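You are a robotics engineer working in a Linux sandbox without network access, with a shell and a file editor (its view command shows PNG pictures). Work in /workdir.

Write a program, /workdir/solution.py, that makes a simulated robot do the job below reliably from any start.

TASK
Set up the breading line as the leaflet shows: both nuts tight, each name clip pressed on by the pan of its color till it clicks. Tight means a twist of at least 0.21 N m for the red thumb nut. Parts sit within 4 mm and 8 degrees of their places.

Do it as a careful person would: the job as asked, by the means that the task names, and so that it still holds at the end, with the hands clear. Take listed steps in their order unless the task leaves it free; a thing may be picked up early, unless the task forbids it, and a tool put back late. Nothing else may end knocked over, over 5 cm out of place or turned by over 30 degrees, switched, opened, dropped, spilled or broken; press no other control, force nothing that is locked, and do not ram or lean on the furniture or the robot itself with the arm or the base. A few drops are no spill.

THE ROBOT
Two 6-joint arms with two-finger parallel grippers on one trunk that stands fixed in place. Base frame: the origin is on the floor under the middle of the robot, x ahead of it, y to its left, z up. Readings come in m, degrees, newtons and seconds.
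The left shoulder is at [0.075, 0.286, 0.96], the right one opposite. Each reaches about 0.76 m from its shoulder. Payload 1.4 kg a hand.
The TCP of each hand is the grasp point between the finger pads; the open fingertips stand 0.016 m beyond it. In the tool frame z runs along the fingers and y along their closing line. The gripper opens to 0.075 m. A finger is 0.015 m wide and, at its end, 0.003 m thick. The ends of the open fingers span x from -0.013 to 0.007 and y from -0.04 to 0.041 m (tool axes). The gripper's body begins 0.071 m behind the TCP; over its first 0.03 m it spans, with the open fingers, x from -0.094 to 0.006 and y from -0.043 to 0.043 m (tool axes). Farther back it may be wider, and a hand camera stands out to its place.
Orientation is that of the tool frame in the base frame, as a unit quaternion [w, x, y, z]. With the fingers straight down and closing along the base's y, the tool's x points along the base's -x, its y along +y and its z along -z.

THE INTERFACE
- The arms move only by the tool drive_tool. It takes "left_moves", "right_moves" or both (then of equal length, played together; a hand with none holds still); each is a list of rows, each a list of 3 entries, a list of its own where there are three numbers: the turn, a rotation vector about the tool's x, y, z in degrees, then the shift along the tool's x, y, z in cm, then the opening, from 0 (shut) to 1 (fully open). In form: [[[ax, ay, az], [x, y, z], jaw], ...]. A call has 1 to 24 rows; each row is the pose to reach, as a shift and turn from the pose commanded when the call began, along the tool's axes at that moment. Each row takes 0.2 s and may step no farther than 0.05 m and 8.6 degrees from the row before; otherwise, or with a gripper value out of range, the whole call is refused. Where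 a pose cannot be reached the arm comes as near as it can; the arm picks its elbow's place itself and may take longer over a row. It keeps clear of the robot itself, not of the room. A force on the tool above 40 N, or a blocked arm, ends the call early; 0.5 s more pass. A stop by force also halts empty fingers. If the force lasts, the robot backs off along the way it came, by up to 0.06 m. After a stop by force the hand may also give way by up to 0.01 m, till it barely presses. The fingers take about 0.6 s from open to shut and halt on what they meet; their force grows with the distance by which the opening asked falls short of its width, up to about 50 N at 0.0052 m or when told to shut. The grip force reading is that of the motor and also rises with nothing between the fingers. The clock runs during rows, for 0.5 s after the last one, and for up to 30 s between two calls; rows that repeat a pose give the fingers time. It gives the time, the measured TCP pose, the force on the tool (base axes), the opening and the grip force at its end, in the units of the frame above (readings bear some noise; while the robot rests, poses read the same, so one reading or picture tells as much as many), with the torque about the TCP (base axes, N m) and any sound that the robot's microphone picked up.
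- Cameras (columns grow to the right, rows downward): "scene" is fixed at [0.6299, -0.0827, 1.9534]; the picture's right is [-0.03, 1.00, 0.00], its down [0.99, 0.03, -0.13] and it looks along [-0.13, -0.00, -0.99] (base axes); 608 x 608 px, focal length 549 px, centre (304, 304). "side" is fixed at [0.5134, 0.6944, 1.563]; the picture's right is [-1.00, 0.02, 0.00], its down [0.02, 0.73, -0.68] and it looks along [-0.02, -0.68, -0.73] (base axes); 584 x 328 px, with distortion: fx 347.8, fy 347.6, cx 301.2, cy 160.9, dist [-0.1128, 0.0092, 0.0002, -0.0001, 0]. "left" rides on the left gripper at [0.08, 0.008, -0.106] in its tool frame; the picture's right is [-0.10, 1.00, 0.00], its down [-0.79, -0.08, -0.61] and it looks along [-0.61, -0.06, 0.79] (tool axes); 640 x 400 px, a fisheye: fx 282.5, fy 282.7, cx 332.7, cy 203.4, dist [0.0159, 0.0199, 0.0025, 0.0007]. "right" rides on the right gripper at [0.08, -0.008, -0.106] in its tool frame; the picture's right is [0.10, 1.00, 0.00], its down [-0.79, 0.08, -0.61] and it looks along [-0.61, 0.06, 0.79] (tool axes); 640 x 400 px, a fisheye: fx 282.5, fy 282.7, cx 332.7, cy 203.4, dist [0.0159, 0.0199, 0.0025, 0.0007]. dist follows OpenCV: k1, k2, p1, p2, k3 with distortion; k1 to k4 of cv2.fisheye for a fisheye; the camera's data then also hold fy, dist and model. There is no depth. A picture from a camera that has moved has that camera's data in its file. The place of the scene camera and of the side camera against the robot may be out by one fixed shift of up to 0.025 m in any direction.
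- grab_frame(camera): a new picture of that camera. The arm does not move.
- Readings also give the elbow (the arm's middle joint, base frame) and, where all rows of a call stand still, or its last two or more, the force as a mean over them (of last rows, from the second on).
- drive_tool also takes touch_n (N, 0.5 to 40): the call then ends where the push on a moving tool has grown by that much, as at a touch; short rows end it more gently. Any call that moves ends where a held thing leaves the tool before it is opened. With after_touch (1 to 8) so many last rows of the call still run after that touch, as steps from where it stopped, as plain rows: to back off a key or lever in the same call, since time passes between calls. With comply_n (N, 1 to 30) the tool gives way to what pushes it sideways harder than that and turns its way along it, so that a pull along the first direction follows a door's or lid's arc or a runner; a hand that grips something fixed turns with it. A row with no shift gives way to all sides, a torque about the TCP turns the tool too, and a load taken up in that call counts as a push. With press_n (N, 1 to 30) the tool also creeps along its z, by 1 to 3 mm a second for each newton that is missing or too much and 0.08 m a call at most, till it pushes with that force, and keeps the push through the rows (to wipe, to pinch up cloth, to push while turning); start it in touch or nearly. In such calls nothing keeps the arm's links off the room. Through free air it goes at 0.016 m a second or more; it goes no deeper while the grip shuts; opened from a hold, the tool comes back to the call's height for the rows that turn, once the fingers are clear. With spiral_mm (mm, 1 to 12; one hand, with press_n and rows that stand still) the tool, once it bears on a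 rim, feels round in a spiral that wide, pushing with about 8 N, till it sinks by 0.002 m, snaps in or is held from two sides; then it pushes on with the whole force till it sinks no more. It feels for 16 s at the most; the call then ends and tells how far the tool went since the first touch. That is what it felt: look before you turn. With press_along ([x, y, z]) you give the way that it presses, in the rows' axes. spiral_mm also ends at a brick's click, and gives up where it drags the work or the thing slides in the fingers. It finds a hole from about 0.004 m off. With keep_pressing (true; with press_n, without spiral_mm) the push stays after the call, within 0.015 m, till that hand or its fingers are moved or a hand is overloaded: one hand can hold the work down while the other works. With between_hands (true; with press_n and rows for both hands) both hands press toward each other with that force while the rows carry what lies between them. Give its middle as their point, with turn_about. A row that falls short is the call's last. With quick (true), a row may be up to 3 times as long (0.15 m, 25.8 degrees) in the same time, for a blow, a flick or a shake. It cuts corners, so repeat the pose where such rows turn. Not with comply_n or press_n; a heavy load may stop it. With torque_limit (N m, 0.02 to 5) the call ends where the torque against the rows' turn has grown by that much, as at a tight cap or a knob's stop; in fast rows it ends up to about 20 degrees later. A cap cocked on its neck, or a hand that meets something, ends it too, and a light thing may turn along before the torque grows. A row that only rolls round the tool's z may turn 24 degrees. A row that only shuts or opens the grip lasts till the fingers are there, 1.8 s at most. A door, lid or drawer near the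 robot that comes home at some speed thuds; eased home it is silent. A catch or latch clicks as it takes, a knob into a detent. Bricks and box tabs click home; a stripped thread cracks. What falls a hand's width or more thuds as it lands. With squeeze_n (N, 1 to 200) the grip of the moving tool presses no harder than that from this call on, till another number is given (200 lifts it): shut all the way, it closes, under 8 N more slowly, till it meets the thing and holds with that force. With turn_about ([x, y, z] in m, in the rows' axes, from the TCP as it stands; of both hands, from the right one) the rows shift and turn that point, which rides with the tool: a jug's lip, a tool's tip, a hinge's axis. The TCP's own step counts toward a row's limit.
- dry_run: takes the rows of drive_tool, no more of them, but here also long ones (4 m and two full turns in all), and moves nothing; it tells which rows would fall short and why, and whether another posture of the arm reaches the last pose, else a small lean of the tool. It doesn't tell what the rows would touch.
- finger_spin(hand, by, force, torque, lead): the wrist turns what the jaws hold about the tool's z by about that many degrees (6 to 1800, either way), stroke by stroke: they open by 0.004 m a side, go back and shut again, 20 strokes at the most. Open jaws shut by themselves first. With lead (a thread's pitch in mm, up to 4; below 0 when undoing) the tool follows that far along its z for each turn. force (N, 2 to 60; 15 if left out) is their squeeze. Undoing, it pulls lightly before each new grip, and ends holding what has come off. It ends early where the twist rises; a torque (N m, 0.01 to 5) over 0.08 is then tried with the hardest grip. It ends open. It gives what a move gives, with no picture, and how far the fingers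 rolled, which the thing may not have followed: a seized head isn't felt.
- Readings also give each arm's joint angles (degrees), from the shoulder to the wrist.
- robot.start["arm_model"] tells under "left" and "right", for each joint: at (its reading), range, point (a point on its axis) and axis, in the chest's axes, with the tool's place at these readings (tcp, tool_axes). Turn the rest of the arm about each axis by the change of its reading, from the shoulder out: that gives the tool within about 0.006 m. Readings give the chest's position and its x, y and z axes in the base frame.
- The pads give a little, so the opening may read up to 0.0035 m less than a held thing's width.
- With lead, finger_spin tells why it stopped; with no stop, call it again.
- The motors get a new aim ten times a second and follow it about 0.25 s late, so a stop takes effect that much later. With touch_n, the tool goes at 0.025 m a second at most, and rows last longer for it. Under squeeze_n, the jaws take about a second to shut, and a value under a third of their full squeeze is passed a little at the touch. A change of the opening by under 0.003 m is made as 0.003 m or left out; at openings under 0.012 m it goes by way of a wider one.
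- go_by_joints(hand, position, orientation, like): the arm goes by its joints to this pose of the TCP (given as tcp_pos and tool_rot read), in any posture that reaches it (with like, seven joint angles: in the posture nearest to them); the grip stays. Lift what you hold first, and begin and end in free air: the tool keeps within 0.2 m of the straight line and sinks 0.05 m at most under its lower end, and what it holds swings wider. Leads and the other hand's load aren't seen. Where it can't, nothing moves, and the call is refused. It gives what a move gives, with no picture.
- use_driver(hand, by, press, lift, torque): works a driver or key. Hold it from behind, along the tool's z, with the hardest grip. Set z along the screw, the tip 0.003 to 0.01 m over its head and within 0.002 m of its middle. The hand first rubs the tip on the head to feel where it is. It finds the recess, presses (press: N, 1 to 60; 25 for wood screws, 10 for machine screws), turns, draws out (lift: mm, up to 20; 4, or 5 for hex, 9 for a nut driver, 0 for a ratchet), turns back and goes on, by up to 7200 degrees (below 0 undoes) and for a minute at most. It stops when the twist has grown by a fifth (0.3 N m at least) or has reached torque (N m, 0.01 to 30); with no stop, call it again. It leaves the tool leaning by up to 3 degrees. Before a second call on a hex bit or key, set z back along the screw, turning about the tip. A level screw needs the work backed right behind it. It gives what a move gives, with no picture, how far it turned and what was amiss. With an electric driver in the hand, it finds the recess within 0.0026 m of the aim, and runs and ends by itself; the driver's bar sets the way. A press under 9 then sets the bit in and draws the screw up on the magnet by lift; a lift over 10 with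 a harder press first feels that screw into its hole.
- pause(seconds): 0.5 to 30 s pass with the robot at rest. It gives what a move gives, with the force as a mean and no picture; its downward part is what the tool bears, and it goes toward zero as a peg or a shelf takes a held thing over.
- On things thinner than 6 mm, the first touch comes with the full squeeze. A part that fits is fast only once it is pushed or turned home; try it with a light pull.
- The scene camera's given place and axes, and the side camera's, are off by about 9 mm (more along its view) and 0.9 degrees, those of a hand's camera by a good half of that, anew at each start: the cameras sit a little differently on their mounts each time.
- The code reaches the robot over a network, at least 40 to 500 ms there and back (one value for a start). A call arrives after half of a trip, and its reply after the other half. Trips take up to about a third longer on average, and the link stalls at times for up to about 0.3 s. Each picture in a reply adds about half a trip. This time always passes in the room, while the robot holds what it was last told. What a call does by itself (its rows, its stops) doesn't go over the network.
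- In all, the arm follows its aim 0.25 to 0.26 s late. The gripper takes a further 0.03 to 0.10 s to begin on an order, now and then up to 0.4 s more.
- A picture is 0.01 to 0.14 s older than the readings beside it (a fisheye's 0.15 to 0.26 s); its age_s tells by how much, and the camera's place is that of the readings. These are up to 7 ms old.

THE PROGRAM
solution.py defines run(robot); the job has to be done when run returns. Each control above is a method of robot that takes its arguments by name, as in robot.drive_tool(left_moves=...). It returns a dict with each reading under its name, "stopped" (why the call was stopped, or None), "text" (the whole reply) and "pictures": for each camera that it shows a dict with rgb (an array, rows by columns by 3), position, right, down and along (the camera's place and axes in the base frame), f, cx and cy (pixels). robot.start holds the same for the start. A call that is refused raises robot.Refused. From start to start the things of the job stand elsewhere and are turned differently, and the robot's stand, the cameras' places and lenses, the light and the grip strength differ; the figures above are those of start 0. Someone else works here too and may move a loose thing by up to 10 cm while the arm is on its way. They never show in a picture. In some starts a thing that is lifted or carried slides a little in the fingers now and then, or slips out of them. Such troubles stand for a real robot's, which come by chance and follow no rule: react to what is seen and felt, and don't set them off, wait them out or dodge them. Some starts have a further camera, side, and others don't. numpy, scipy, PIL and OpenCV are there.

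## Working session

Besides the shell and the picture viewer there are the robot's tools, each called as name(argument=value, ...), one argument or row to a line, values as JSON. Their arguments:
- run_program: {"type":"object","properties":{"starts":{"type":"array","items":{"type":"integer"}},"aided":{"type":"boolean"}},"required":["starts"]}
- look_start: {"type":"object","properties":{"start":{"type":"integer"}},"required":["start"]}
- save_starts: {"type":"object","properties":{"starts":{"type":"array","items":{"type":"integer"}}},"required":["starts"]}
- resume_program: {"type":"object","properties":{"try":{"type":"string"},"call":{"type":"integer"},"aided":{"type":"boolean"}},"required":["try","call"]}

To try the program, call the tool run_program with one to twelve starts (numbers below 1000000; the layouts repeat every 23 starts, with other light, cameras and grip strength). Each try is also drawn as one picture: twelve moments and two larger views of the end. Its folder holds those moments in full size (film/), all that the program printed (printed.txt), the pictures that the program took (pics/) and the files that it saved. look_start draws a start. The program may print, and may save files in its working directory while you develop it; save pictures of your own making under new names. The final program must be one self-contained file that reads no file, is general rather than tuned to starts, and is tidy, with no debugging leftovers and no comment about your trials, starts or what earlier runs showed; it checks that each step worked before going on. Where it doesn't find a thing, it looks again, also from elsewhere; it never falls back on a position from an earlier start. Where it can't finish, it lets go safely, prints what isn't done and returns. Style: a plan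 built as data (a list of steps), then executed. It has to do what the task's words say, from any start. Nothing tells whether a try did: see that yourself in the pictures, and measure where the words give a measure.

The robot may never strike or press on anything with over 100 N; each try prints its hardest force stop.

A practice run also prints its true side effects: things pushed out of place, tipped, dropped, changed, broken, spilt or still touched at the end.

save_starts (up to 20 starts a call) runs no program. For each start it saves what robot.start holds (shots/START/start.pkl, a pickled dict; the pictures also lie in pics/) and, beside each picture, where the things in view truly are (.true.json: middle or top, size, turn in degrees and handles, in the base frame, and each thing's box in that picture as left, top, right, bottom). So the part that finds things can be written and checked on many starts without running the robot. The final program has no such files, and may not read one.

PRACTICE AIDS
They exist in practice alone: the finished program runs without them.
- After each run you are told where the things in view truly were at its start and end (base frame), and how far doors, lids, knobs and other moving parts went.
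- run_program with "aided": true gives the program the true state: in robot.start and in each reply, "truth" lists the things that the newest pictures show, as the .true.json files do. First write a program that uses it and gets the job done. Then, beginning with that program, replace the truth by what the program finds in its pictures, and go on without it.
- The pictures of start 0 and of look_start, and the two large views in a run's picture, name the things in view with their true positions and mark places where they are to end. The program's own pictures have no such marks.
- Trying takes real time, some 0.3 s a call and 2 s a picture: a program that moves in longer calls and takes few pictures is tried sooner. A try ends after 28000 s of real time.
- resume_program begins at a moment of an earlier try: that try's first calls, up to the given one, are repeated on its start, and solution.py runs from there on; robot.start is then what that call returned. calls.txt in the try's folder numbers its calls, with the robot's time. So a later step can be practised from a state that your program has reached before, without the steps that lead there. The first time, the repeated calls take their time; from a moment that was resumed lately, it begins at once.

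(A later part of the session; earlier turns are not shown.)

```bash
cd /workdir && ls -la . src dev runs && wc -l src/*.py && cat src/a_geo.py src/b_shapes.py src/c_kin.py
```

```text
.:
total 27900
drwxr-xr-x  9 agent agent     4096 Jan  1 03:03 .
drwxr-xr-x 22 root  root      4096 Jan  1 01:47 ..
-rw-r--r--  1 agent agent     8060 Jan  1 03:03 cams.pkl
-rw-r--r--  1 agent agent      807 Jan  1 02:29 crop.py
drwxr-xr-x  2 agent agent     4096 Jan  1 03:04 dev
-rw-r--r--  1 agent agent 28469283 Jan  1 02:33 fits6.pkl
-rw-r--r--  1 agent agent      696 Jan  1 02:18 mo.py
-rw-r--r--  1 agent agent      416 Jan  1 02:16 mont.py
drwxr-xr-x  2 agent agent     4096 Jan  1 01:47 pics
-rw-r--r--  1 agent agent      842 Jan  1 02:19 rect.py
drwxr-xr-x 25 agent agent     4096 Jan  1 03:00 runs
drwxr-xr-x 42 agent agent     4096 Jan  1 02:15 shots
-rw-r--r--  1 agent agent    31406 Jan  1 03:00 solution.py
drwxr-xr-x  2 agent agent     4096 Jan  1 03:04 src
drwxr-xr-x  3 agent agent     4096 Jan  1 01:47 start0
-rw-r--r--  1 agent agent     1488 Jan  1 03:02 t.py
drwxr-xr-x  2 agent agent     4096 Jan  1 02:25 v

dev:
total 60
drwxr-xr-x 2 agent agent 4096 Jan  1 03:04 .
drwxr-xr-x 9 agent agent 4096 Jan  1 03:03 ..
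-rw-r--r-- 1 agent agent  822 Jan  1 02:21 cam.py
-rw-r--r-- 1 agent agent 2539 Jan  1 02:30 dims.py
-rw-r--r-- 1 agent agent 1130 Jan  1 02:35 e1.py
-rw-r--r-- 1 agent agent  429 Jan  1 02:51 e2.py
-rw-r--r-- 1 agent agent  833 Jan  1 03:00 e3.py
-rw-r--r-- 1 agent agent 3078 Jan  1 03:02 env.py
-rw-r--r-- 1 agent agent 3482 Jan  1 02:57 fingerfit.py
-rw-r--r-- 1 agent agent 1089 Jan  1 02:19 kin.py
-rw-r--r-- 1 agent agent 1216 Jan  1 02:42 layouts.py
-rw-r--r-- 1 agent agent 3160 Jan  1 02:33 models.py
-rw-r--r-- 1 agent agent 1142 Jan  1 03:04 t_find.py
-rw-r--r-- 1 agent agent  569 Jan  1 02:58 wrap.py
-rw-r--r-- 1 agent agent 2310 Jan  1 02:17 xlib.py

runs:
total 100
drwxr-xr-x 25 agent agent 4096 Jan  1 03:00 .
drwxr-xr-x  9 agent agent 4096 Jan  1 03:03 ..
drwxr-xr-x  3 agent agent 4096 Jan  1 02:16 003_start6
drwxr-xr-x  4 agent agent 4096 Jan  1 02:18 004_start0
drwxr-xr-x  4 agent agent 4096 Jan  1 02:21 005_start21
drwxr-xr-x  4 agent agent 4096 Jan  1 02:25 006_start21
drwxr-xr-x  4 agent agent 4096 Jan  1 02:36 007_start0
drwxr-xr-x  4 agent agent 4096 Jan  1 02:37 007_start13
drwxr-xr-x  4 agent agent 4096 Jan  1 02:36 007_start19
drwxr-xr-x  4 agent agent 4096 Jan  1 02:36 007_start2
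drwxr-xr-x  4 agent agent 4096 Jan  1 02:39 007_start21
drwxr-xr-x  4 agent agent 4096 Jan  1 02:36 007_start5
drwxr-xr-x  4 agent agent 4096 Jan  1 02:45 008_start21
drwxr-xr-x  4 agent agent 4096 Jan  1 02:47 009_start21
drwxr-xr-x  4 agent agent 4096 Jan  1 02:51 010_start21
drwxr-xr-x  4 agent agent 4096 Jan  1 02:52 011_start21
drwxr-xr-x  4 agent agent 4096 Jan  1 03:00 012_start46
drwxr-xr-x  4 agent agent 4096 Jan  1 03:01 013_start47
drwxr-xr-x  4 agent agent 4096 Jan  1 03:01 013_start48
drwxr-xr-x  4 agent agent 4096 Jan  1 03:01 013_start52
drwxr-xr-x  4 agent agent 4096 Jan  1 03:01 013_start55
drwxr-xr-x  4 agent agent 4096 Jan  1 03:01 013_start60
drwxr-xr-x  4 agent agent 4096 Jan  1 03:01 013_start61
drwxr-xr-x  4 agent agent 4096 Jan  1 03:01 013_start65
drwxr-xr-x  4 agent agent 4096 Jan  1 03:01 013_start68

src:
total 60
drwxr-xr-x 2 agent agent  4096 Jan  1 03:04 .
drwxr-xr-x 9 agent agent  4096 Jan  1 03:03 ..
-rw-r--r-- 1 agent agent  1988 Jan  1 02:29 a_geo.py
-rw-r--r-- 1 agent agent  5175 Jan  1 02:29 b_shapes.py
-rw-r--r-- 1 agent agent  2698 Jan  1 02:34 c_kin.py
-rw-r--r-- 1 agent agent 10565 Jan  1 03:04 d_view.py
-rw-r--r-- 1 agent agent  2179 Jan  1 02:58 e_gripper.py
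-rw-r--r-- 1 agent agent  8018 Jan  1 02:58 f_arm.py
-rw-r--r-- 1 agent agent  3964 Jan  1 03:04 g_parts.py
-rw-r--r-- 1 agent agent  5056 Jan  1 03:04 h_find.py
   88 src/a_geo.py
   98 src/b_shapes.py
   54 src/c_kin.py
  197 src/d_view.py
   48 src/e_gripper.py
  164 src/f_arm.py
   77 src/g_parts.py
   91 src/h_find.py
  817 total
"""Sets up the breading line as its leaflet shows, with two soft arms and their cameras."""
import itertools

import cv2
import numpy as np
from scipy.spatial.transform import Rotation

MM = 0.001
DEG = np.pi / 180
TABLE = 0.74
EX, EY, EZ = np.eye(3)


# ---------------------------------------------------------------- geometry

def turn(vector):
    """The rotation matrix of a rotation vector in radians."""
    return cv2.Rodrigues(np.asarray(vector, float))[0]


def turn_vector(matrix):
    return Rotation.from_matrix(matrix).as_rotvec()


def rot_x(degrees):
    return turn(EX * degrees * DEG)


def rot_y(degrees):
    return turn(EY * degrees * DEG)


def rot_z(degrees):
    return turn(EZ * degrees * DEG)


def pose(position=(0, 0, 0), rotation=np.eye(3)):
    matrix = np.eye(4)
    matrix[:3, :3], matrix[:3, 3] = rotation, position
    return matrix


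def flat_pose(x, y, yaw, z=TABLE):
    return pose((x, y, z), rot_z(yaw))


def inverse(matrix):
    return pose(-matrix[:3, :3].T @ matrix[:3, 3], matrix[:3, :3].T)


def apply(matrix, points):
    return np.asarray(points, float) @ matrix[:3, :3].T + matrix[:3, 3]


def nudge(matrix, step):
    """The pose shifted by step[:3] and turned about its own origin by step[3:], in outer axes."""
    return pose(matrix[:3, 3] + step[:3], turn(step[3:]) @ matrix[:3, :3])


def raised(matrix, height):
    return pose(matrix[:3, 3] + EZ * height, matrix[:3, :3])


def gap(target, start):
    """The step that nudges start onto target."""
    return np.r_[target[:3, 3] - start[:3, 3], turn_vector(target[:3, :3] @ start[:3, :3].T)]


def yaw_of(matrix):
    return np.arctan2(matrix[1, 0], matrix[0, 0]) / DEG


def tilt_of(matrix):
    return np.arccos(np.clip(matrix[2, 2], -1, 1)) / DEG


def wrap(degrees, period=360):
    return (degrees + period / 2) % period - period / 2


def length(vector):
    return np.linalg.norm(vector, axis=-1)


def unit(vector):
    return vector / (length(vector)[..., None] + 1e-12)


# ---------------------------------------------------------------- shapes of the parts

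def ring(x, y, z, radius, count=32):
    angle = np.linspace(0, 2 * np.pi, count + 1)
    return np.c_[x + radius * np.cos(angle), y + radius * np.sin(angle), np.full(count + 1, z)]


def rounded(half_x, half_y, z, radius):
    """The four straight sides of a rectangle with rounded corners."""
    sides = [[(s * half_x, radius - half_y, z), (s * half_x, half_y - radius, z)] for s in (-1, 1)]
    return sides + [[(radius - half_x, s * half_y, z), (half_x - radius, s * half_y, z)] for s in (-1, 1)]


class Shape:
    """A rigid thing, given in mm: boxes (x0, x1, y0, y1, z0, z1) whose edges show, upright posts
    (x, y, radius, z0, z1), further lines, and blocks that only hide what lies behind them."""

    def __init__(self, boxes=(), posts=(), lines=(), blocks=(), spacing=2.0):
        self.posts = np.reshape(posts, (-1, 5)) * MM
        solids = np.reshape(list(boxes) + list(blocks), (-1, 3, 2)) * MM
        self.low, self.high = solids[:, :, 0], solids[:, :, 1]
        self.spacing = spacing * MM
        edges = [self._box_edges(box) for box in solids[:len(boxes)]]
        rims = [ring(x, y, z, radius) for x, y, radius, *ends in posts for z in ends]
        for line in list(lines) + rims:
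            line = np.array(line) * MM
            edges += [self._samples(a, b) for a, b in zip(line, line[1:])]
        self.points = np.vstack([points for points, _ in edges])
        self.steps = np.vstack([steps for _, steps in edges])
        self.bounds = np.array([self.points.min(0), self.points.max(0)])

    def _samples(self, start, end):
        count = max(1, round(float(length(end - start)) / self.spacing))
        step = (end - start) / count
        return start + np.outer(np.arange(count) + 0.5, step), np.tile(step, (count, 1))

    def _box_edges(self, box):
        """Samples of a box's edges, without those that lie flush with or inside other boxes."""
        points, steps = [], []
        for axis, side_a, side_b in itertools.product(range(3), (0, 1), (0, 1)):
            a, b = (axis + 1) % 3, (axis + 2) % 3
            ends = np.zeros((2, 3))
            ends[:, axis], ends[:, a], ends[:, b] = box[axis], box[a, side_a], box[b, side_b]
            along, step = self._samples(*ends)
            filled = sum(self.distance(along + 1e-4 * (i * np.eye(3)[a] + j * np.eye(3)[b])) < 0
                         for i in (-1, 1) for j in (-1, 1))
            points.append(along[filled == 1])
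            steps.append(step[filled == 1])
        return np.vstack(points), np.vstack(steps)

    def distance(self, points):
        """The distance of points from the solid, below zero inside it."""
        points = points[:, None]
        beyond = np.maximum(self.low - points, points - self.high)
        x, y, radius, bottom, top = self.posts.T
        radial = np.hypot(points[..., 0] - x, points[..., 1] - y) - radius
        axial = np.maximum(bottom - points[..., 2], points[..., 2] - top)
        parts = [length(np.maximum(b, 0)) + np.minimum(b.max(-1), 0)
                 for b in (beyond, np.stack([radial, axial], -1))]
        return np.hstack(parts).min(1)

    def edges(self, eye):
        """Edge samples and their steps, with the outlines of the posts as seen from eye."""
        points, steps = [self.points], [self.steps]
        for x, y, radius, bottom, top in self.posts:
            toward = eye[:2] - (x, y)
            spread = np.arccos(min(1.0, radius / length(toward)))
            for angle in np.arctan2(toward[1], toward[0]) + np.array([-spread, spread]):
                foot = np.array([x + radius * np.cos(angle), y + radius * np.sin(angle), bottom])
                along, step = self._samples(foot, foot + EZ * (top - bottom))
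                points.append(along)
                steps.append(step)
        return np.vstack(points), np.vstack(steps)

    def hides(self, eye, points, margin=-0.2 * MM):
        """Whether the solid, grown by margin, lies between eye and each of the points."""
        rays = points - eye
        rays[np.abs(rays) < 1e-9] = 1e-9
        hidden = np.zeros(len(points), bool)
        near = np.flatnonzero(crosses(eye, rays, self.bounds[:1] - 0.01, self.bounds[1:] + 0.01)[:, 0])
        rays = rays[near]
        hit = crosses(eye, rays, self.low - margin, self.high + margin).any(1)
        for x, y, radius, bottom, top in self.posts:
            spans = np.clip((np.array([[bottom - margin], [top + margin]]) - eye[2]) / rays[:, 2], 0, 1)
            first, last = spans.min(0), spans.max(0)
            offset = eye[:2] - (x, y)
            closest = np.clip(-(rays[:, :2] @ offset) / (rays[:, :2] ** 2).sum(1), first, last)
            hit |= (last > first) & (length(offset + closest[:, None] * rays[:, :2]) < radius + margin)
        hidden[near] = hit
        return hidden


def crosses(eye, rays, low, high):
    """For each ray from eye and each box, whether the ray enters the box before its own end."""
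    a, b = (low - eye) / rays[:, None], (high - eye) / rays[:, None]
    return np.maximum(np.minimum(a, b).max(-1), 0) < np.minimum(np.maximum(a, b).min(-1), 1)


# ---------------------------------------------------------------- kinematics of one arm

SIDE = {"left": 1.0, "right": -1.0}
FOOT = np.array([0.06, 0.3, 0.96])
UPPER_ARM, FOREARM, WRIST = 0.264, np.array([-0.06, 0, 0.245]), 0.074
HAND = np.array([0.044, 0, 0.1663])
JOINT_RANGE = np.array([[-148, 173], [-88, 118], [2, 175], [-88, 88], [2, 178], [-118, 118]], float)
FINGERS_DOWN = np.diag([-1.0, 1.0, -1.0])


def joint_frames(hand, joints):
    """The tool's pose at these joint angles, with a point on each joint's axis and that axis."""
    side = SIDE[hand]
    links = [(FOOT * (1, side, 1), -side * EZ), (0.02 * EX, EY), (UPPER_ARM * EZ, EY),
             (FOREARM, EY), (WRIST * EZ, -side * EX), (0 * EZ, -side * EZ)]
    point, rotation, points, axes = np.zeros(3), np.eye(3), [], []
    for (offset, axis), angle in zip(links, np.asarray(joints) - (0, 0, 0, 0, 90, 0)):
        point = point + rotation @ offset
        points.append(point)
        axes.append(rotation @ axis)
        rotation = rotation @ turn(axis * angle * DEG)
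    return pose(point + rotation @ HAND, rotation), np.array(points), np.array(axes)


def forward(hand, joints):
    return joint_frames(hand, joints)[0]


def tool_jacobian(hand, joints):
    """The tool's shift and turn for one degree of each joint."""
    tool, points, axes = joint_frames(hand, joints)
    return np.hstack([np.cross(axes, tool[:3, 3] - points), axes]).T * DEG


def backward(hand, tool):
    """The joint angles for tool poses (one or many), and how much of the arm's length is to spare."""
    side, rotation = SIDE[hand], tool[..., :3, :3]
    x, y, z = np.moveaxis(tool[..., :3, 3] - rotation @ HAND - FOOT * (1, side, 1), -1, 0)
    swing = np.arctan2(y, x)
    cos, sin = np.cos(swing)[..., None], np.sin(swing)[..., None]
    ahead = cos * rotation[..., 0, :] + sin * rotation[..., 1, :]
    across = cos * rotation[..., 1, :] - sin * rotation[..., 0, :]
    pitch = np.arctan2(ahead[..., 2], rotation[..., 2, 2]) % (2 * np.pi)
    out, up = np.hypot(x, y) - 0.02 - WRIST * np.sin(pitch), z - WRIST * np.cos(pitch)
    span, forearm = np.hypot(out, up), length(FOREARM)
    bend = np.arccos(np.clip((span ** 2 - UPPER_ARM ** 2 - forearm ** 2) / (2 * UPPER_ARM * forearm), -1, 1))
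    shoulder = np.arctan2(out, up) - np.arctan2(forearm * np.sin(bend), UPPER_ARM + forearm * np.cos(bend))
    elbow = bend + np.arctan2(-FOREARM[0], FOREARM[2])
    joints = [-side * swing, shoulder, elbow, pitch - shoulder - elbow,
              np.pi / 2 + side * np.arcsin(np.clip(across[..., 2], -1, 1)),
              -side * np.arctan2(across[..., 0], across[..., 1])]
    return np.stack(joints, -1) / DEG, UPPER_ARM + forearm - span
```

```bash
cd /workdir && cat src/d_view.py src/e_gripper.py
```

```text
# ---------------------------------------------------------------- pictures and fitting shapes to them

EDGE_CONTRAST = 3.0


class View:
    """One picture with its camera's lens and stated pose."""

    def __init__(self, picture):
        self.rgb = np.ascontiguousarray(picture["rgb"])
        u, _, vt = np.linalg.svd(np.array([picture["right"], picture["down"], picture["along"]]).T)
        self.stated = pose(picture["position"], u @ vt)
        self.focal = np.array([picture["f"], picture.get("fy", picture["f"])])
        self.centre = np.array([picture["cx"], picture["cy"]])
        self.dist = picture.get("dist")
        self.fisheye = picture.get("model") == "fisheye"
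        self.smooth = cv2.GaussianBlur(self.rgb.astype(np.float32), (0, 0), 0.6)
        self.usable = np.zeros(self.rgb.shape[:2], np.uint8)
        self.usable[3:-3, 3:-3] = 1
        if self.fisheye:
            lit = (cv2.blur(self.smooth.max(-1), (5, 5)) > 14).astype(np.uint8)
            self.usable &= cv2.erode(lit, np.ones((7, 7), np.uint8))

    def project(self, points):
        """The pixels of points given in the camera's axes."""
        plane, depth = points[..., :2], points[..., 2:]
        if self.fisheye:
            radius = length(plane)[..., None] + 1e-12
            angle = np.arctan2(radius, depth)
            plane = plane / radius * angle * np.polyval([*self.dist[3::-1], 1], np.minimum(angle, 1.6) ** 2)
        else:
            plane = plane / np.maximum(depth, 1e-3)
            if self.dist is not None:
                square = np.minimum((plane ** 2).sum(-1, keepdims=True), 2.0)
                plane = plane * (1 + square * (self.dist[0] + square * self.dist[1]))
        return self.centre + self.focal * plane

    def shows(self, pixels):
        height, width = self.usable.shape
        column, row = np.clip(pixels + 0.5, 0, (width - 1, height - 1)).astype(int).T
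        return self.usable[row, column].T > 0

    def sample(self, pixels):
        pixels = pixels.astype(np.float32)
        return cv2.remap(self.smooth, pixels[..., 0], pixels[..., 1], cv2.INTER_CUBIC,
                         borderMode=cv2.BORDER_REPLICATE)

    def from_above(self, camera, grid):
        """The picture's colours at a grid of points, and where it shows them."""
        points = apply(inverse(camera), grid)
        pixels = self.project(points)
        return self.sample(pixels), self.shows(pixels) & (points[..., 2] > 0)

    def edge_profiles(self, pixels, normals, reach):
        """Offsets along each normal, and the strength (0 to 1) of an edge across it at each offset."""
        offsets = np.arange(-reach - 1, reach + 1.1, 0.5)
        line = pixels[:, None] + offsets[None, :, None] * normals[:, None]
        along = (normals[:, ::-1] * (1, -1))[:, None]
        colour = sum(self.sample(line + k * along) for k in (-2, -1, 0, 1, 2)) / 5
        slope = length(colour[:, 4:] - colour[:, :-4]) + length(colour[:, 3:-1] - colour[:, 1:-3])
        contrast = slope / np.sqrt(colour[:, 2:-2].mean(-1).clip(0) + 20)
        return offsets[2:-2], contrast ** 2 / (contrast ** 2 + EDGE_CONTRAST ** 2)


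class Body:
    """A shape at a pose, with the doubt about that pose. It may ride on another body or on the camera."""

    def __init__(self, name, shape, at, spread, carrier=None):
        self.name, self.shape, self.pose, self.carrier = name, shape, at, carrier
        self.cov = np.diag(np.square(spread)) if np.ndim(spread) == 1 else spread
        self.seen = self.matched = 0.0

    @property
    def agreement(self):
        return self.matched / max(self.seen, 1e-6)


def spread(shift, height, tilt, yaw):
    """Standard deviations of a pose, from mm and degrees."""
    return np.array([shift * MM, shift * MM, height * MM, tilt * DEG, tilt * DEG, yaw * DEG])


class Fit:
    """Moves a camera and bodies, within their covariances, till the bodies' edges lie on the picture's."""

    def __init__(self, view, camera, camera_cov, bodies):
        self.view, self.bodies = view, bodies
        self.starts = [camera] + [body.pose for body in bodies]
        names = ["camera"] + [body.name for body in bodies]
        self.carriers = np.array([names.index(body.carrier) if body.carrier else -1 for body in bodies])
        self.prior = np.zeros((6 * len(self.starts),) * 2)
        for k, cov in enumerate([camera_cov] + [body.cov for body in bodies]):
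            self.prior[6 * k:6 * k + 6, 6 * k:6 * k + 6] = cov + 1e-14 * np.eye(6)
        self.stiffness = np.linalg.inv(self.prior)
        self.state = np.zeros(len(self.prior))
        self.cov = self.prior
        self.camera = camera

    def poses(self, state):
        poses = [nudge(start, step) for start, step in zip(self.starts, state.reshape(-1, 6))]
        return poses[0], [at if k < 0 else poses[k] @ inverse(self.starts[k]) @ at
                          for k, at in zip(self.carriers, poses[1:])]

    def choose_samples(self):
        """Keeps the edge samples that nothing hides."""
        camera, poses = self.poses(self.state)
        eye, into_camera = camera[:3, 3], inverse(camera)
        edges = [body.shape.edges(apply(inverse(at), eye)) for body, at in zip(self.bodies, poses)]
        owner = np.concatenate([np.full(len(points), k) for k, (points, _) in enumerate(edges)])
        world = np.vstack([apply(at, points) for at, (points, _) in zip(poses, edges)])
        keep = np.flatnonzero(self.view.shows(self.view.project(apply(into_camera, world))))
        for body, at in zip(self.bodies, poses):
            keep = keep[~body.shape.hides(apply(inverse(at), eye), apply(inverse(at), world[keep]))]
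        self.owner = owner[keep]
        self.points = np.vstack([points for points, _ in edges])[keep]
        self.steps = np.vstack([steps for _, steps in edges])[keep]

    def linearise(self, state):
        """The samples' pixels, normals and weights, and how the state moves them along the normals."""
        camera, poses = self.poses(state)
        at = np.array(poses)[self.owner]
        arm = np.einsum("nij,nj->ni", at[:, :3, :3], self.points)
        sight = arm + at[:, :3, 3] - camera[:3, 3]
        pixels = self.view.project(sight @ camera[:3, :3])
        slopes = np.stack([self.view.project((sight + 1e-5 * axis) @ camera[:3, :3]) - pixels
                           for axis in np.eye(3)], -1) / 1e-5
        along = np.einsum("nij,njk,nk->ni", slopes, at[:, :3, :3], self.steps)
        normals = unit(along[:, ::-1] * (1, -1))
        push = np.einsum("ni,nij->nj", normals, slopes)
        jacobian = np.zeros((len(pixels), len(poses) + 1, 6))
        jacobian[np.arange(len(pixels)), self.owner + 1] = np.c_[push, np.cross(arm, push)]
        jacobian[:, 0] = -np.c_[push, np.cross(sight, push)]
        for k in set(self.carriers) - {-1}:
            riding = self.carriers[self.owner] == k
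            lever = sight[riding] + camera[:3, 3] - [camera, *poses][k][:3, 3]
            jacobian[riding, k] += np.c_[push[riding], np.cross(lever, push[riding])]
        return pixels, normals, np.minimum(length(along) / 5, 1.0), jacobian.reshape(len(pixels), -1)

    def search(self, draws=3000, best=5):
        """The most promising of many states drawn from the prior."""
        pixels, normals, weight, jacobian = self.linearise(self.state)
        random = np.random.default_rng(0)
        pick = random.random(len(weight)) < weight * 500 / weight.sum()
        pixels, normals, jacobian = pixels[pick], normals[pick], jacobian[pick]
        white = random.standard_normal((draws, len(self.state))) * random.uniform(0.3, 1.3, (draws, 1))
        states = white @ np.linalg.cholesky(self.prior).T
        shifts = states @ jacobian.T
        reach = int(np.clip(np.percentile(np.abs(shifts), 99), 6, 70))
        _, strength = self.view.edge_profiles(pixels, normals, reach)
        width = 1 + 2 * max(2, reach // 4)
        strength = cv2.blur(cv2.dilate(strength, np.ones((1, width), np.uint8)), (width, 1))
        index = np.clip((shifts + reach) * 2 + 0.5, 0, 4 * reach).astype(int)
        return states[np.argsort(-strength[np.arange(len(pixels)), index].sum(1))[:best]]

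    def settle(self, state, widths):
        """Pulls the samples onto nearby edges, from ever nearer by. Gives the state and its score."""
        for width in widths:
            pixels, normals, weight, jacobian = self.linearise(state)
            offsets, strength = self.view.edge_profiles(pixels, normals, int(2 * width + 2))
            before, middle, after = strength[:, :-2], strength[:, 1:-1], strength[:, 2:]
            peaks = middle * ((middle > before) & (middle >= after))
            places = offsets[1:-1] + 0.25 * ((after - before) / (2 * middle - before - after + 1e-6)).clip(-1, 1)
            for _ in range(3):
                pull = peaks * np.exp(-0.5 * (places / width) ** 2)
                total = pull.sum(1)
                miss = (pull * places).sum(1) / (total + 1e-9)
                trust = weight * total / (total + 0.3) / max(width, 0.8) ** 2
                normal = (jacobian.T * trust) @ jacobian + self.stiffness
                step = np.linalg.solve(normal, jacobian.T @ (trust * miss) - self.stiffness @ state)
                state = state + step
                places = places - (jacobian @ step)[:, None]
        self.cov, self.weight = np.linalg.inv(normal), weight
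        self.match = (peaks * np.exp(-0.5 * places ** 2)).max(1)
        return state, weight @ self.match - 0.25 * state @ self.stiffness @ state

    def solve(self, search=False):
        """Does the fit and writes the results to self.camera and the bodies."""
        self.choose_samples()
        if len(self.owner) >= 10:
            tries = [self.settle(self.state, (4, 2.5, 1.5))]
            if search:
                tries += [self.settle(state, (6, 4, 2.5, 1.5)) for state in self.search()]
            self.state = max(tries, key=lambda outcome: outcome[1])[0]
            self.choose_samples()
        for body in self.bodies:
            body.seen = body.matched = 0.0
        self.score = 0.0
        if len(self.owner) >= 10:
            self.state, self.score = self.settle(self.state, (2, 1.4, 1.0, 0.8))
            self.camera, poses = self.poses(self.state)
            for k, (body, at) in enumerate(zip(self.bodies, poses)):
                own = self.owner == k
                body.pose, body.cov = at, self.cov[6 * k + 6:6 * k + 12, 6 * k + 6:6 * k + 12]
                body.seen, body.matched = self.weight[own].sum(), self.weight[own] @ self.match[own]
        return self


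# ---------------------------------------------------------------- the gripper's own shape (tool axes)

FULL_OPENING = 0.075
FINGERTIP = 0.016
FINGER_FRONT = 6.8
# Cuts through a finger in mm: z, x of its back edge, y of its inner and its outer face from the pad.
FINGER_CUTS = np.array([[16, -5.6, -0.3, 2.8], [-10, -30, 1.1, 7.2], [-30, -46.2, 2.1, 15.6],
                        [-50, -85, 3.1, 24], [-66, -94, 3.1, 25]])
PALM = [(-94, 7), (-44, 44), (-101, -60)]
WRIST_BOX = [(-76, -12), (-32, 32), (-200, -101)]


def finger_point(x, y, z, side, opening):
    return x, side * (y + opening / 2 / MM), z


def finger_edges(opening):
    """The edges of both fingers that the hand's own camera sees."""
    outer = [(6.4, y, z) for z, _, _, y in FINGER_CUTS[:4]]
    inner = [(7, 3.1, -50), (6, -0.3, 16)] + [(x, y, z) for z, x, y, _ in FINGER_CUTS[:3]]
    end = [(6.7, 0.4, 16), (6.7, 2.2, 16)]
    return Shape(lines=[[finger_point(*point, side, opening) for point in line]
                        for side in (-1, 1) for line in (outer, inner, end)], spacing=1.5)


def gripper_pieces(opening):
    """The corners of convex pieces that make up the fingers and the palm."""
    pieces = [[finger_point(x, y, z, side, opening)
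               for z, back, *faces in pair for x in (FINGER_FRONT, back) for y in faces]
              for side in (-1, 1) for pair in zip(FINGER_CUTS, FINGER_CUTS[1:])]
    return np.array(pieces + [list(itertools.product(*box)) for box in (PALM, WRIST_BOX)]) * MM


def fill(corners, count):
    """A grid of points through a piece with eight corners."""
    share = np.linspace([1, 0], [0, 1], count)
    return np.einsum("ai,bj,ck,ijkx->abcx", share, share, share, corners.reshape(2, 2, 2, 3)).reshape(-1, 3)


def mask_gripper(view, mount, opening):
    """Marks what the hand's own gripper covers in its camera's picture."""
    covered = np.zeros_like(view.usable)
    for corners in gripper_pieces(opening):
        pixels = view.project(apply(inverse(mount), fill(corners, 4)))
        cv2.fillConvexPoly(covered, cv2.convexHull(pixels.round().astype(np.int32)), 1)
    view.usable &= 1 - cv2.dilate(covered, np.ones((7, 7), np.uint8))
```

```bash
cd /workdir && cat src/f_arm.py src/g_parts.py
```

```text
# ---------------------------------------------------------------- one arm

FRICTION = np.array([0.5, 1.35, 0.8, 0.65, 0.55, 0.8])
DROOP = np.array([0, -0.3, -0.15, 0, 0, 0])
# What is unknown of an arm: six joint offsets, its foot's shift, and how shoulder and elbow sag.
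ARM_DOUBT = np.array([2, 1.5, 1.5, 2, 2, 3.5, 0.015, 0.015, 0.003, 0.7, 0.7])
JOINT_PLAY = np.array([0.15, 0.15, 0.15, 0.3, 0.3, 0.4])


class Trouble(Exception):
    """A step did not go as meant."""


def sag(joints, errors):
    upper = np.sin(joints[..., 1:2] * DEG)
    fore = np.sin((joints[..., 1:2] + joints[..., 2:3] - 14) * DEG)
    return errors[9] * (upper + fore) / 2 * np.eye(6)[1] + errors[10] * fore * np.eye(6)[2]


class Arm:
    """Knows where its tool truly is, and moves it in spite of soft, sticking joints."""

    def __init__(self, robot, hand):
        self.robot, self.hand = robot, hand
        self.read(robot.start)
        self.stated_mount = inverse(forward(hand, self.joints)) @ View(robot.start["pictures"][hand]).stated
        self.mount = self.stated_mount
        self.errors, self.error_cov = np.zeros(len(ARM_DOUBT)), np.diag(ARM_DOUBT ** 2)
        self.residual = np.zeros(6)
        self.bias, self.band, self.heading = DROOP.copy(), FRICTION.copy(), np.zeros(6)
        self.command, self.jaw = self.joints, FULL_OPENING
        self.sounds = []

    def read(self, reply):
        w, x, y, z = reply[self.hand + "_tool_rot"]
        tool = pose(reply[self.hand + "_tcp_pos"], Rotation.from_quat([x, y, z, w]).as_matrix())
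        self.joints = backward(self.hand, tool)[0]
        self.opening = reply[self.hand + "_opening"]
        self.reply = reply

    # Between readings and true poses.

    def modelled(self, joints, errors):
        tool = forward(self.hand, joints + errors[:6] + sag(joints, errors))
        return pose(tool[:3, 3] + errors[6:9], tool[:3, :3])

    def tool_at(self, joints):
        return nudge(self.modelled(joints, self.errors), self.residual)

    @property
    def tool(self):
        return self.tool_at(self.joints)

    def joints_for(self, tools):
        """The readings that put the tool truly at these poses, and the arm's length to spare."""
        tools = np.array(tools)
        tools[..., :3, 3] -= self.residual[:3] + self.errors[6:9]
        tools[..., :3, :3] = turn(-self.residual[3:]) @ tools[..., :3, :3]
        joints, spare = backward(self.hand, tools)
        joints = joints - self.errors[:6]
        return joints - sag(joints - sag(joints, self.errors), self.errors), spare

    def picture(self):
        """A new picture of the hand's camera, with the joint readings that go with it."""
        view = View(self.robot.grab_frame(camera=self.hand)["pictures"][self.hand])
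        self.joints = backward(self.hand, view.stated @ inverse(self.stated_mount))[0]
        return view

    def camera_belief(self):
        """The camera's likely pose, its covariance, and how the arm's errors move it."""
        camera = self.modelled(self.joints, self.errors) @ self.mount
        slopes = np.array([gap(self.modelled(self.joints, self.errors + 1e-4 * step) @ self.mount, camera)
                           for step in np.eye(len(self.errors))]).T / 1e-4
        play = slopes[:, :6] * JOINT_PLAY
        cov = slopes @ self.error_cov @ slopes.T + play @ play.T + np.diag(spread(0.7, 0.7, 0.1, 0.1) ** 2)
        return camera, cov, slopes

    def learn_camera(self, found, found_cov):
        """Takes in where a picture showed the camera to be."""
        camera, cov, slopes = self.camera_belief()
        gain = self.error_cov @ slopes.T @ np.linalg.inv(cov)
        self.errors = self.errors + gain @ gap(found, camera)
        self.error_cov = self.error_cov - gain @ (cov - found_cov) @ gain.T + np.diag((ARM_DOUBT / 60) ** 2)
        self.residual = gap(found @ inverse(self.mount), self.modelled(self.joints, self.errors))

    def find_mount(self):
        """Finds the camera's true place on the hand from the fingers' outline. Gives how well it fits."""
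        view, along = self.picture(), self.stated_mount[:3, 2]
        cov = np.diag(spread(3.5, 3.5, 0.4, 0.4) ** 2)
        cov[:3, :3] += np.outer(along, along) * (9 * MM) ** 2
        fingers = Body("fingers", finger_edges(self.opening), np.eye(4), np.zeros(6))
        fit = Fit(view, self.stated_mount, cov, [fingers]).solve(search=True)
        return fit.camera, fingers.agreement

    # Moving.

    def send(self, commands, hold=0, **options):
        """Plays joint commands as rows, in as many calls as it takes."""
        rows, before = [], self.command
        for command in commands:
            step = gap(forward(self.hand, command), forward(self.hand, before))
            count = int(max(length(step[:3]) / 0.04, length(step[3:]) / DEG / 7)) + 1
            rows += list(np.linspace(before, command, count + 1)[1:])
            before = command
        rows += [before] * hold
        for first in range(0, len(rows), 24):
            batch, origin = rows[first:first + 24], inverse(forward(self.hand, self.command))
            steps = [origin @ forward(self.hand, row) for row in batch]
            moves = [[(turn_vector(step[:3, :3]) / DEG).tolist(), (step[:3, 3] * 100).tolist(),
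                      float(np.clip(self.jaw / FULL_OPENING, 0, 1))] for step in steps]
            self.read(self.robot.drive_tool(**{self.hand + "_moves": moves}, **options))
            self.command = batch[-1]
            if self.reply["stopped"]:
                reason = self.reply["stopped"]
                self.resync()
                raise Trouble(f"the {self.hand} arm was stopped: {reason}")

    def resync(self):
        """Sets the arm's command to where the arm is."""
        tool, self.command = forward(self.hand, self.joints), self.joints
        x, y, z, w = Rotation.from_matrix(tool[:3, :3]).as_quat().tolist()
        self.read(self.robot.go_by_joints(hand=self.hand, position=tool[:3, 3].tolist(), orientation=[w, x, y, z]))
        self.heading = np.zeros(6)

    def follow(self, path, hold=3, free=True, **options):
        """Moves through joint readings, leading each joint by as much as its friction holds it back."""
        commands, command, rest, moved = [], self.command, self.joints, np.zeros(6, bool)
        for joints in path:
            moving = np.abs(joints - rest) > 0.06
            self.heading = np.where(moving, np.sign(joints - rest), self.heading)
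            command = np.where(moving, joints + self.bias + self.heading * self.band, command)
            rest, moved = np.where(moving, joints, rest), moved | moving
            commands.append(command)
        self.send(commands, hold, **options)
        if free:
            short = np.where(moved, rest - self.joints, 0)
            self.bias = self.bias + 0.55 * short
            self.band = np.clip(self.band + 0.25 * self.heading * short, 0.6 * FRICTION, 1.4 * FRICTION)

    def swing(self, joints, **options):
        """Moves the joints evenly to these readings."""
        count = int(np.abs((joints - self.joints) * (1.5, 1.5, 1.2, 1, 1, 0.8)).max() / 5.5) + 1
        self.follow(np.linspace(self.joints, joints, count + 1)[1:], **options)

    def line(self, tool, step=0.015, **options):
        """Moves the tool in a straight line to a true pose."""
        start = self.tool
        way = gap(tool, start)
        count = int(max(length(way[:3]) / step, length(way[3:]) / DEG / 5)) + 1
        self.follow(self.joints_for([nudge(start, way * (k + 1) / count) for k in range(count)])[0], **options)

    def settle(self, tool, tolerance=0.001, tries=4):
        """Moves to a true pose and corrects till the readings agree."""
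        for _ in range(tries):
            miss = gap(tool, self.tool)
            if length(miss * (1, 1, 0.5, 0.05, 0.05, 0.05)) < tolerance:
                break
            self.line(tool, hold=4)

    def grip(self, opening, **options):
        self.jaw = opening
        self.send([self.command], hold=4, **options)


# ---------------------------------------------------------------- the parts (mm, from the middle of the foot)

DECK = 56
WINDOWS = (-105, 0, 105)
STUD_X, STUD_Y, STUD_TOP = 110, 98, 76
RIB_Y = -98
CUP_HOLE = (190, 31)


def frame_shape():
    deck = (DECK - 3, DECK)
    cuts = [-165] + [x + side * 45.5 for x in WINDOWS for side in (-1, 1)] + [220]
    boxes = [(-165, 220, -115, -73, *deck), (-165, 220, 73, 120, *deck), (-165, 220, -115, 120, 0, 3)]
    boxes += [(x0, x1, -74, 74, *deck) for x0, x1 in zip(cuts[::2], cuts[1::2])]
    boxes += [(x, x + 3, -115, 120, 1, DECK - 1) for x in (-165, 217)]
    boxes += [(x - 15, x + 15, RIB_Y - 4, RIB_Y + 4, DECK - 1, DECK + 6) for x in WINDOWS]
    studs = [(x, STUD_Y, 3, DECK, STUD_TOP) for x in (-STUD_X, STUD_X)]
    return Shape(boxes, studs, [ring(*CUP_HOLE, DECK, 21.5)], spacing=4)


def guard_shape():
    holes = [ring(x, 0, 5, 4.5, 12) for x in (-STUD_X, STUD_X)]
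    return Shape([(-140, 140, -15.5, 19.5, 0, 5), (-85, 85, 4.5, 8, 1, 75)], lines=holes, spacing=3)


def pan_shape():
    rims = [[(x * 50.5, y * 78, z) for x, y in ((-1, -1), (1, -1), (1, 1), (-1, 1), (-1, -1))] for z in (48, 50)]
    blocks = [(-38.5, 38.5, -65, 65, 0, 2)]
    for side in (-1, 1):
        for inner, outer, z in ((0, 8, (48, 50)), (-1, 1, (25, 48)), (-3.5, -1.5, (0, 25))):
            blocks += [(*sorted((side * (42.5 + inner), side * (42.5 + outer))), -70 - outer, 70 + outer, *z),
                       (-42.5 - outer, 42.5 + outer, *sorted((side * (70 + inner), side * (70 + outer))), *z)]
    return Shape(lines=rims + rounded(42.5, 70, 50, 8) + rounded(38.5, 65, 0, 8), blocks=blocks, spacing=3)


def grid_shape(bars, half):
    boxes = [(x - half, x + half, -60, 60, 9, 12) for x in np.linspace(half - 33.3, 33.3 - half, bars)]
    for side in (-1, 1):
        boxes += [(-33, 33, side * 52 - 2, side * 52 + 2, 4, 9), (-2, 2, *sorted((side * 36, side * 57.5)), 9, 42)]
    return Shape(boxes, spacing=3)


def bridge_shape():
    return Shape([(-16.5, 16.5, -60, 60, 10.5, 13.5), (-16.5, -14, -60, 60, 0, 12.5),
                  (14, 16.5, -60, 60, 0, 12.5), (-2, 2, -20, 20, 12.5, 30)])


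class Kind:
    """What alike parts share. face: the rectangle (x0, x1, y0, y1) and the height that show from above.
    period: the turn in degrees that leaves the part the same, 0 for a round one."""

    def __init__(self, shape, face, period):
        self.shape, self.period = shape, period
        self.outline, self.face_height = np.reshape(face[:4], (2, 2)) * MM, face[4] * MM


FRAME = Kind(frame_shape(), (-165, 220, -115, 120, DECK), 360)
GUARD = Kind(guard_shape(), (-140, 140, -15.5, 19.5, 5), 360)
NUT = Kind(Shape(posts=[(0, 0, 14, 0, 16)], lines=[ring(0, 0, 16, 4, 12)]), (-14, 14, -14, 14, 14), 0)
PAN = Kind(pan_shape(), (-50.5, 50.5, -78, 78, 50), 180)
SIFTER = Kind(grid_shape(9, 2.5), (-33, 33, -60, 60, 12), 180)
DRAINER = Kind(grid_shape(5, 1.7), (-33, 33, -60, 60, 12), 180)
BRIDGE = Kind(bridge_shape(), (-16.5, 16.5, -60, 60, 12), 180)
CLIP = Kind(Shape([(-26, 26, -10, 10, 0, 14)]), (-26, 26, -10, 10, 12), 180)
CUP = Kind(Shape(posts=[(0, 0, 19.5, 0, 85)], lines=[ring(0, 0, 85, 17.5)], spacing=3), (-20, 20, -20, 20, 85), 0)

# Colours against the table's, as logarithms: brightness, red over green, green over blue.
STEEL, WHITE, YELLOW, ORANGE = (0.55, 0, 0), (0.7, 0.02, 0.04), (0.3, 0.18, 0.9), (0.3, 0.5, 0.4)
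RED, GREEN, BLUE, PURPLE = (0.05, 0.72, 0.08), (0.14, -0.4, 0.35), (-0.13, -0.33, -0.37), (-0.07, 0.2, -0.3)

PARTS = [("frame", FRAME, STEEL), ("white pan", PAN, WHITE), ("yellow pan", PAN, YELLOW),
         ("orange pan", PAN, ORANGE), ("guard", GUARD, STEEL), ("sifting grid", SIFTER, BLUE),
         ("draining grid", DRAINER, PURPLE), ("bridge 1", BRIDGE, GREEN), ("bridge 2", BRIDGE, GREEN),
         ("nut 1", NUT, RED), ("nut 2", NUT, RED), ("egg clip", CLIP, YELLOW), ("crumbs clip", CLIP, ORANGE),
         ("starch clip", CLIP, WHITE), ("cup", CUP, STEEL)]
```

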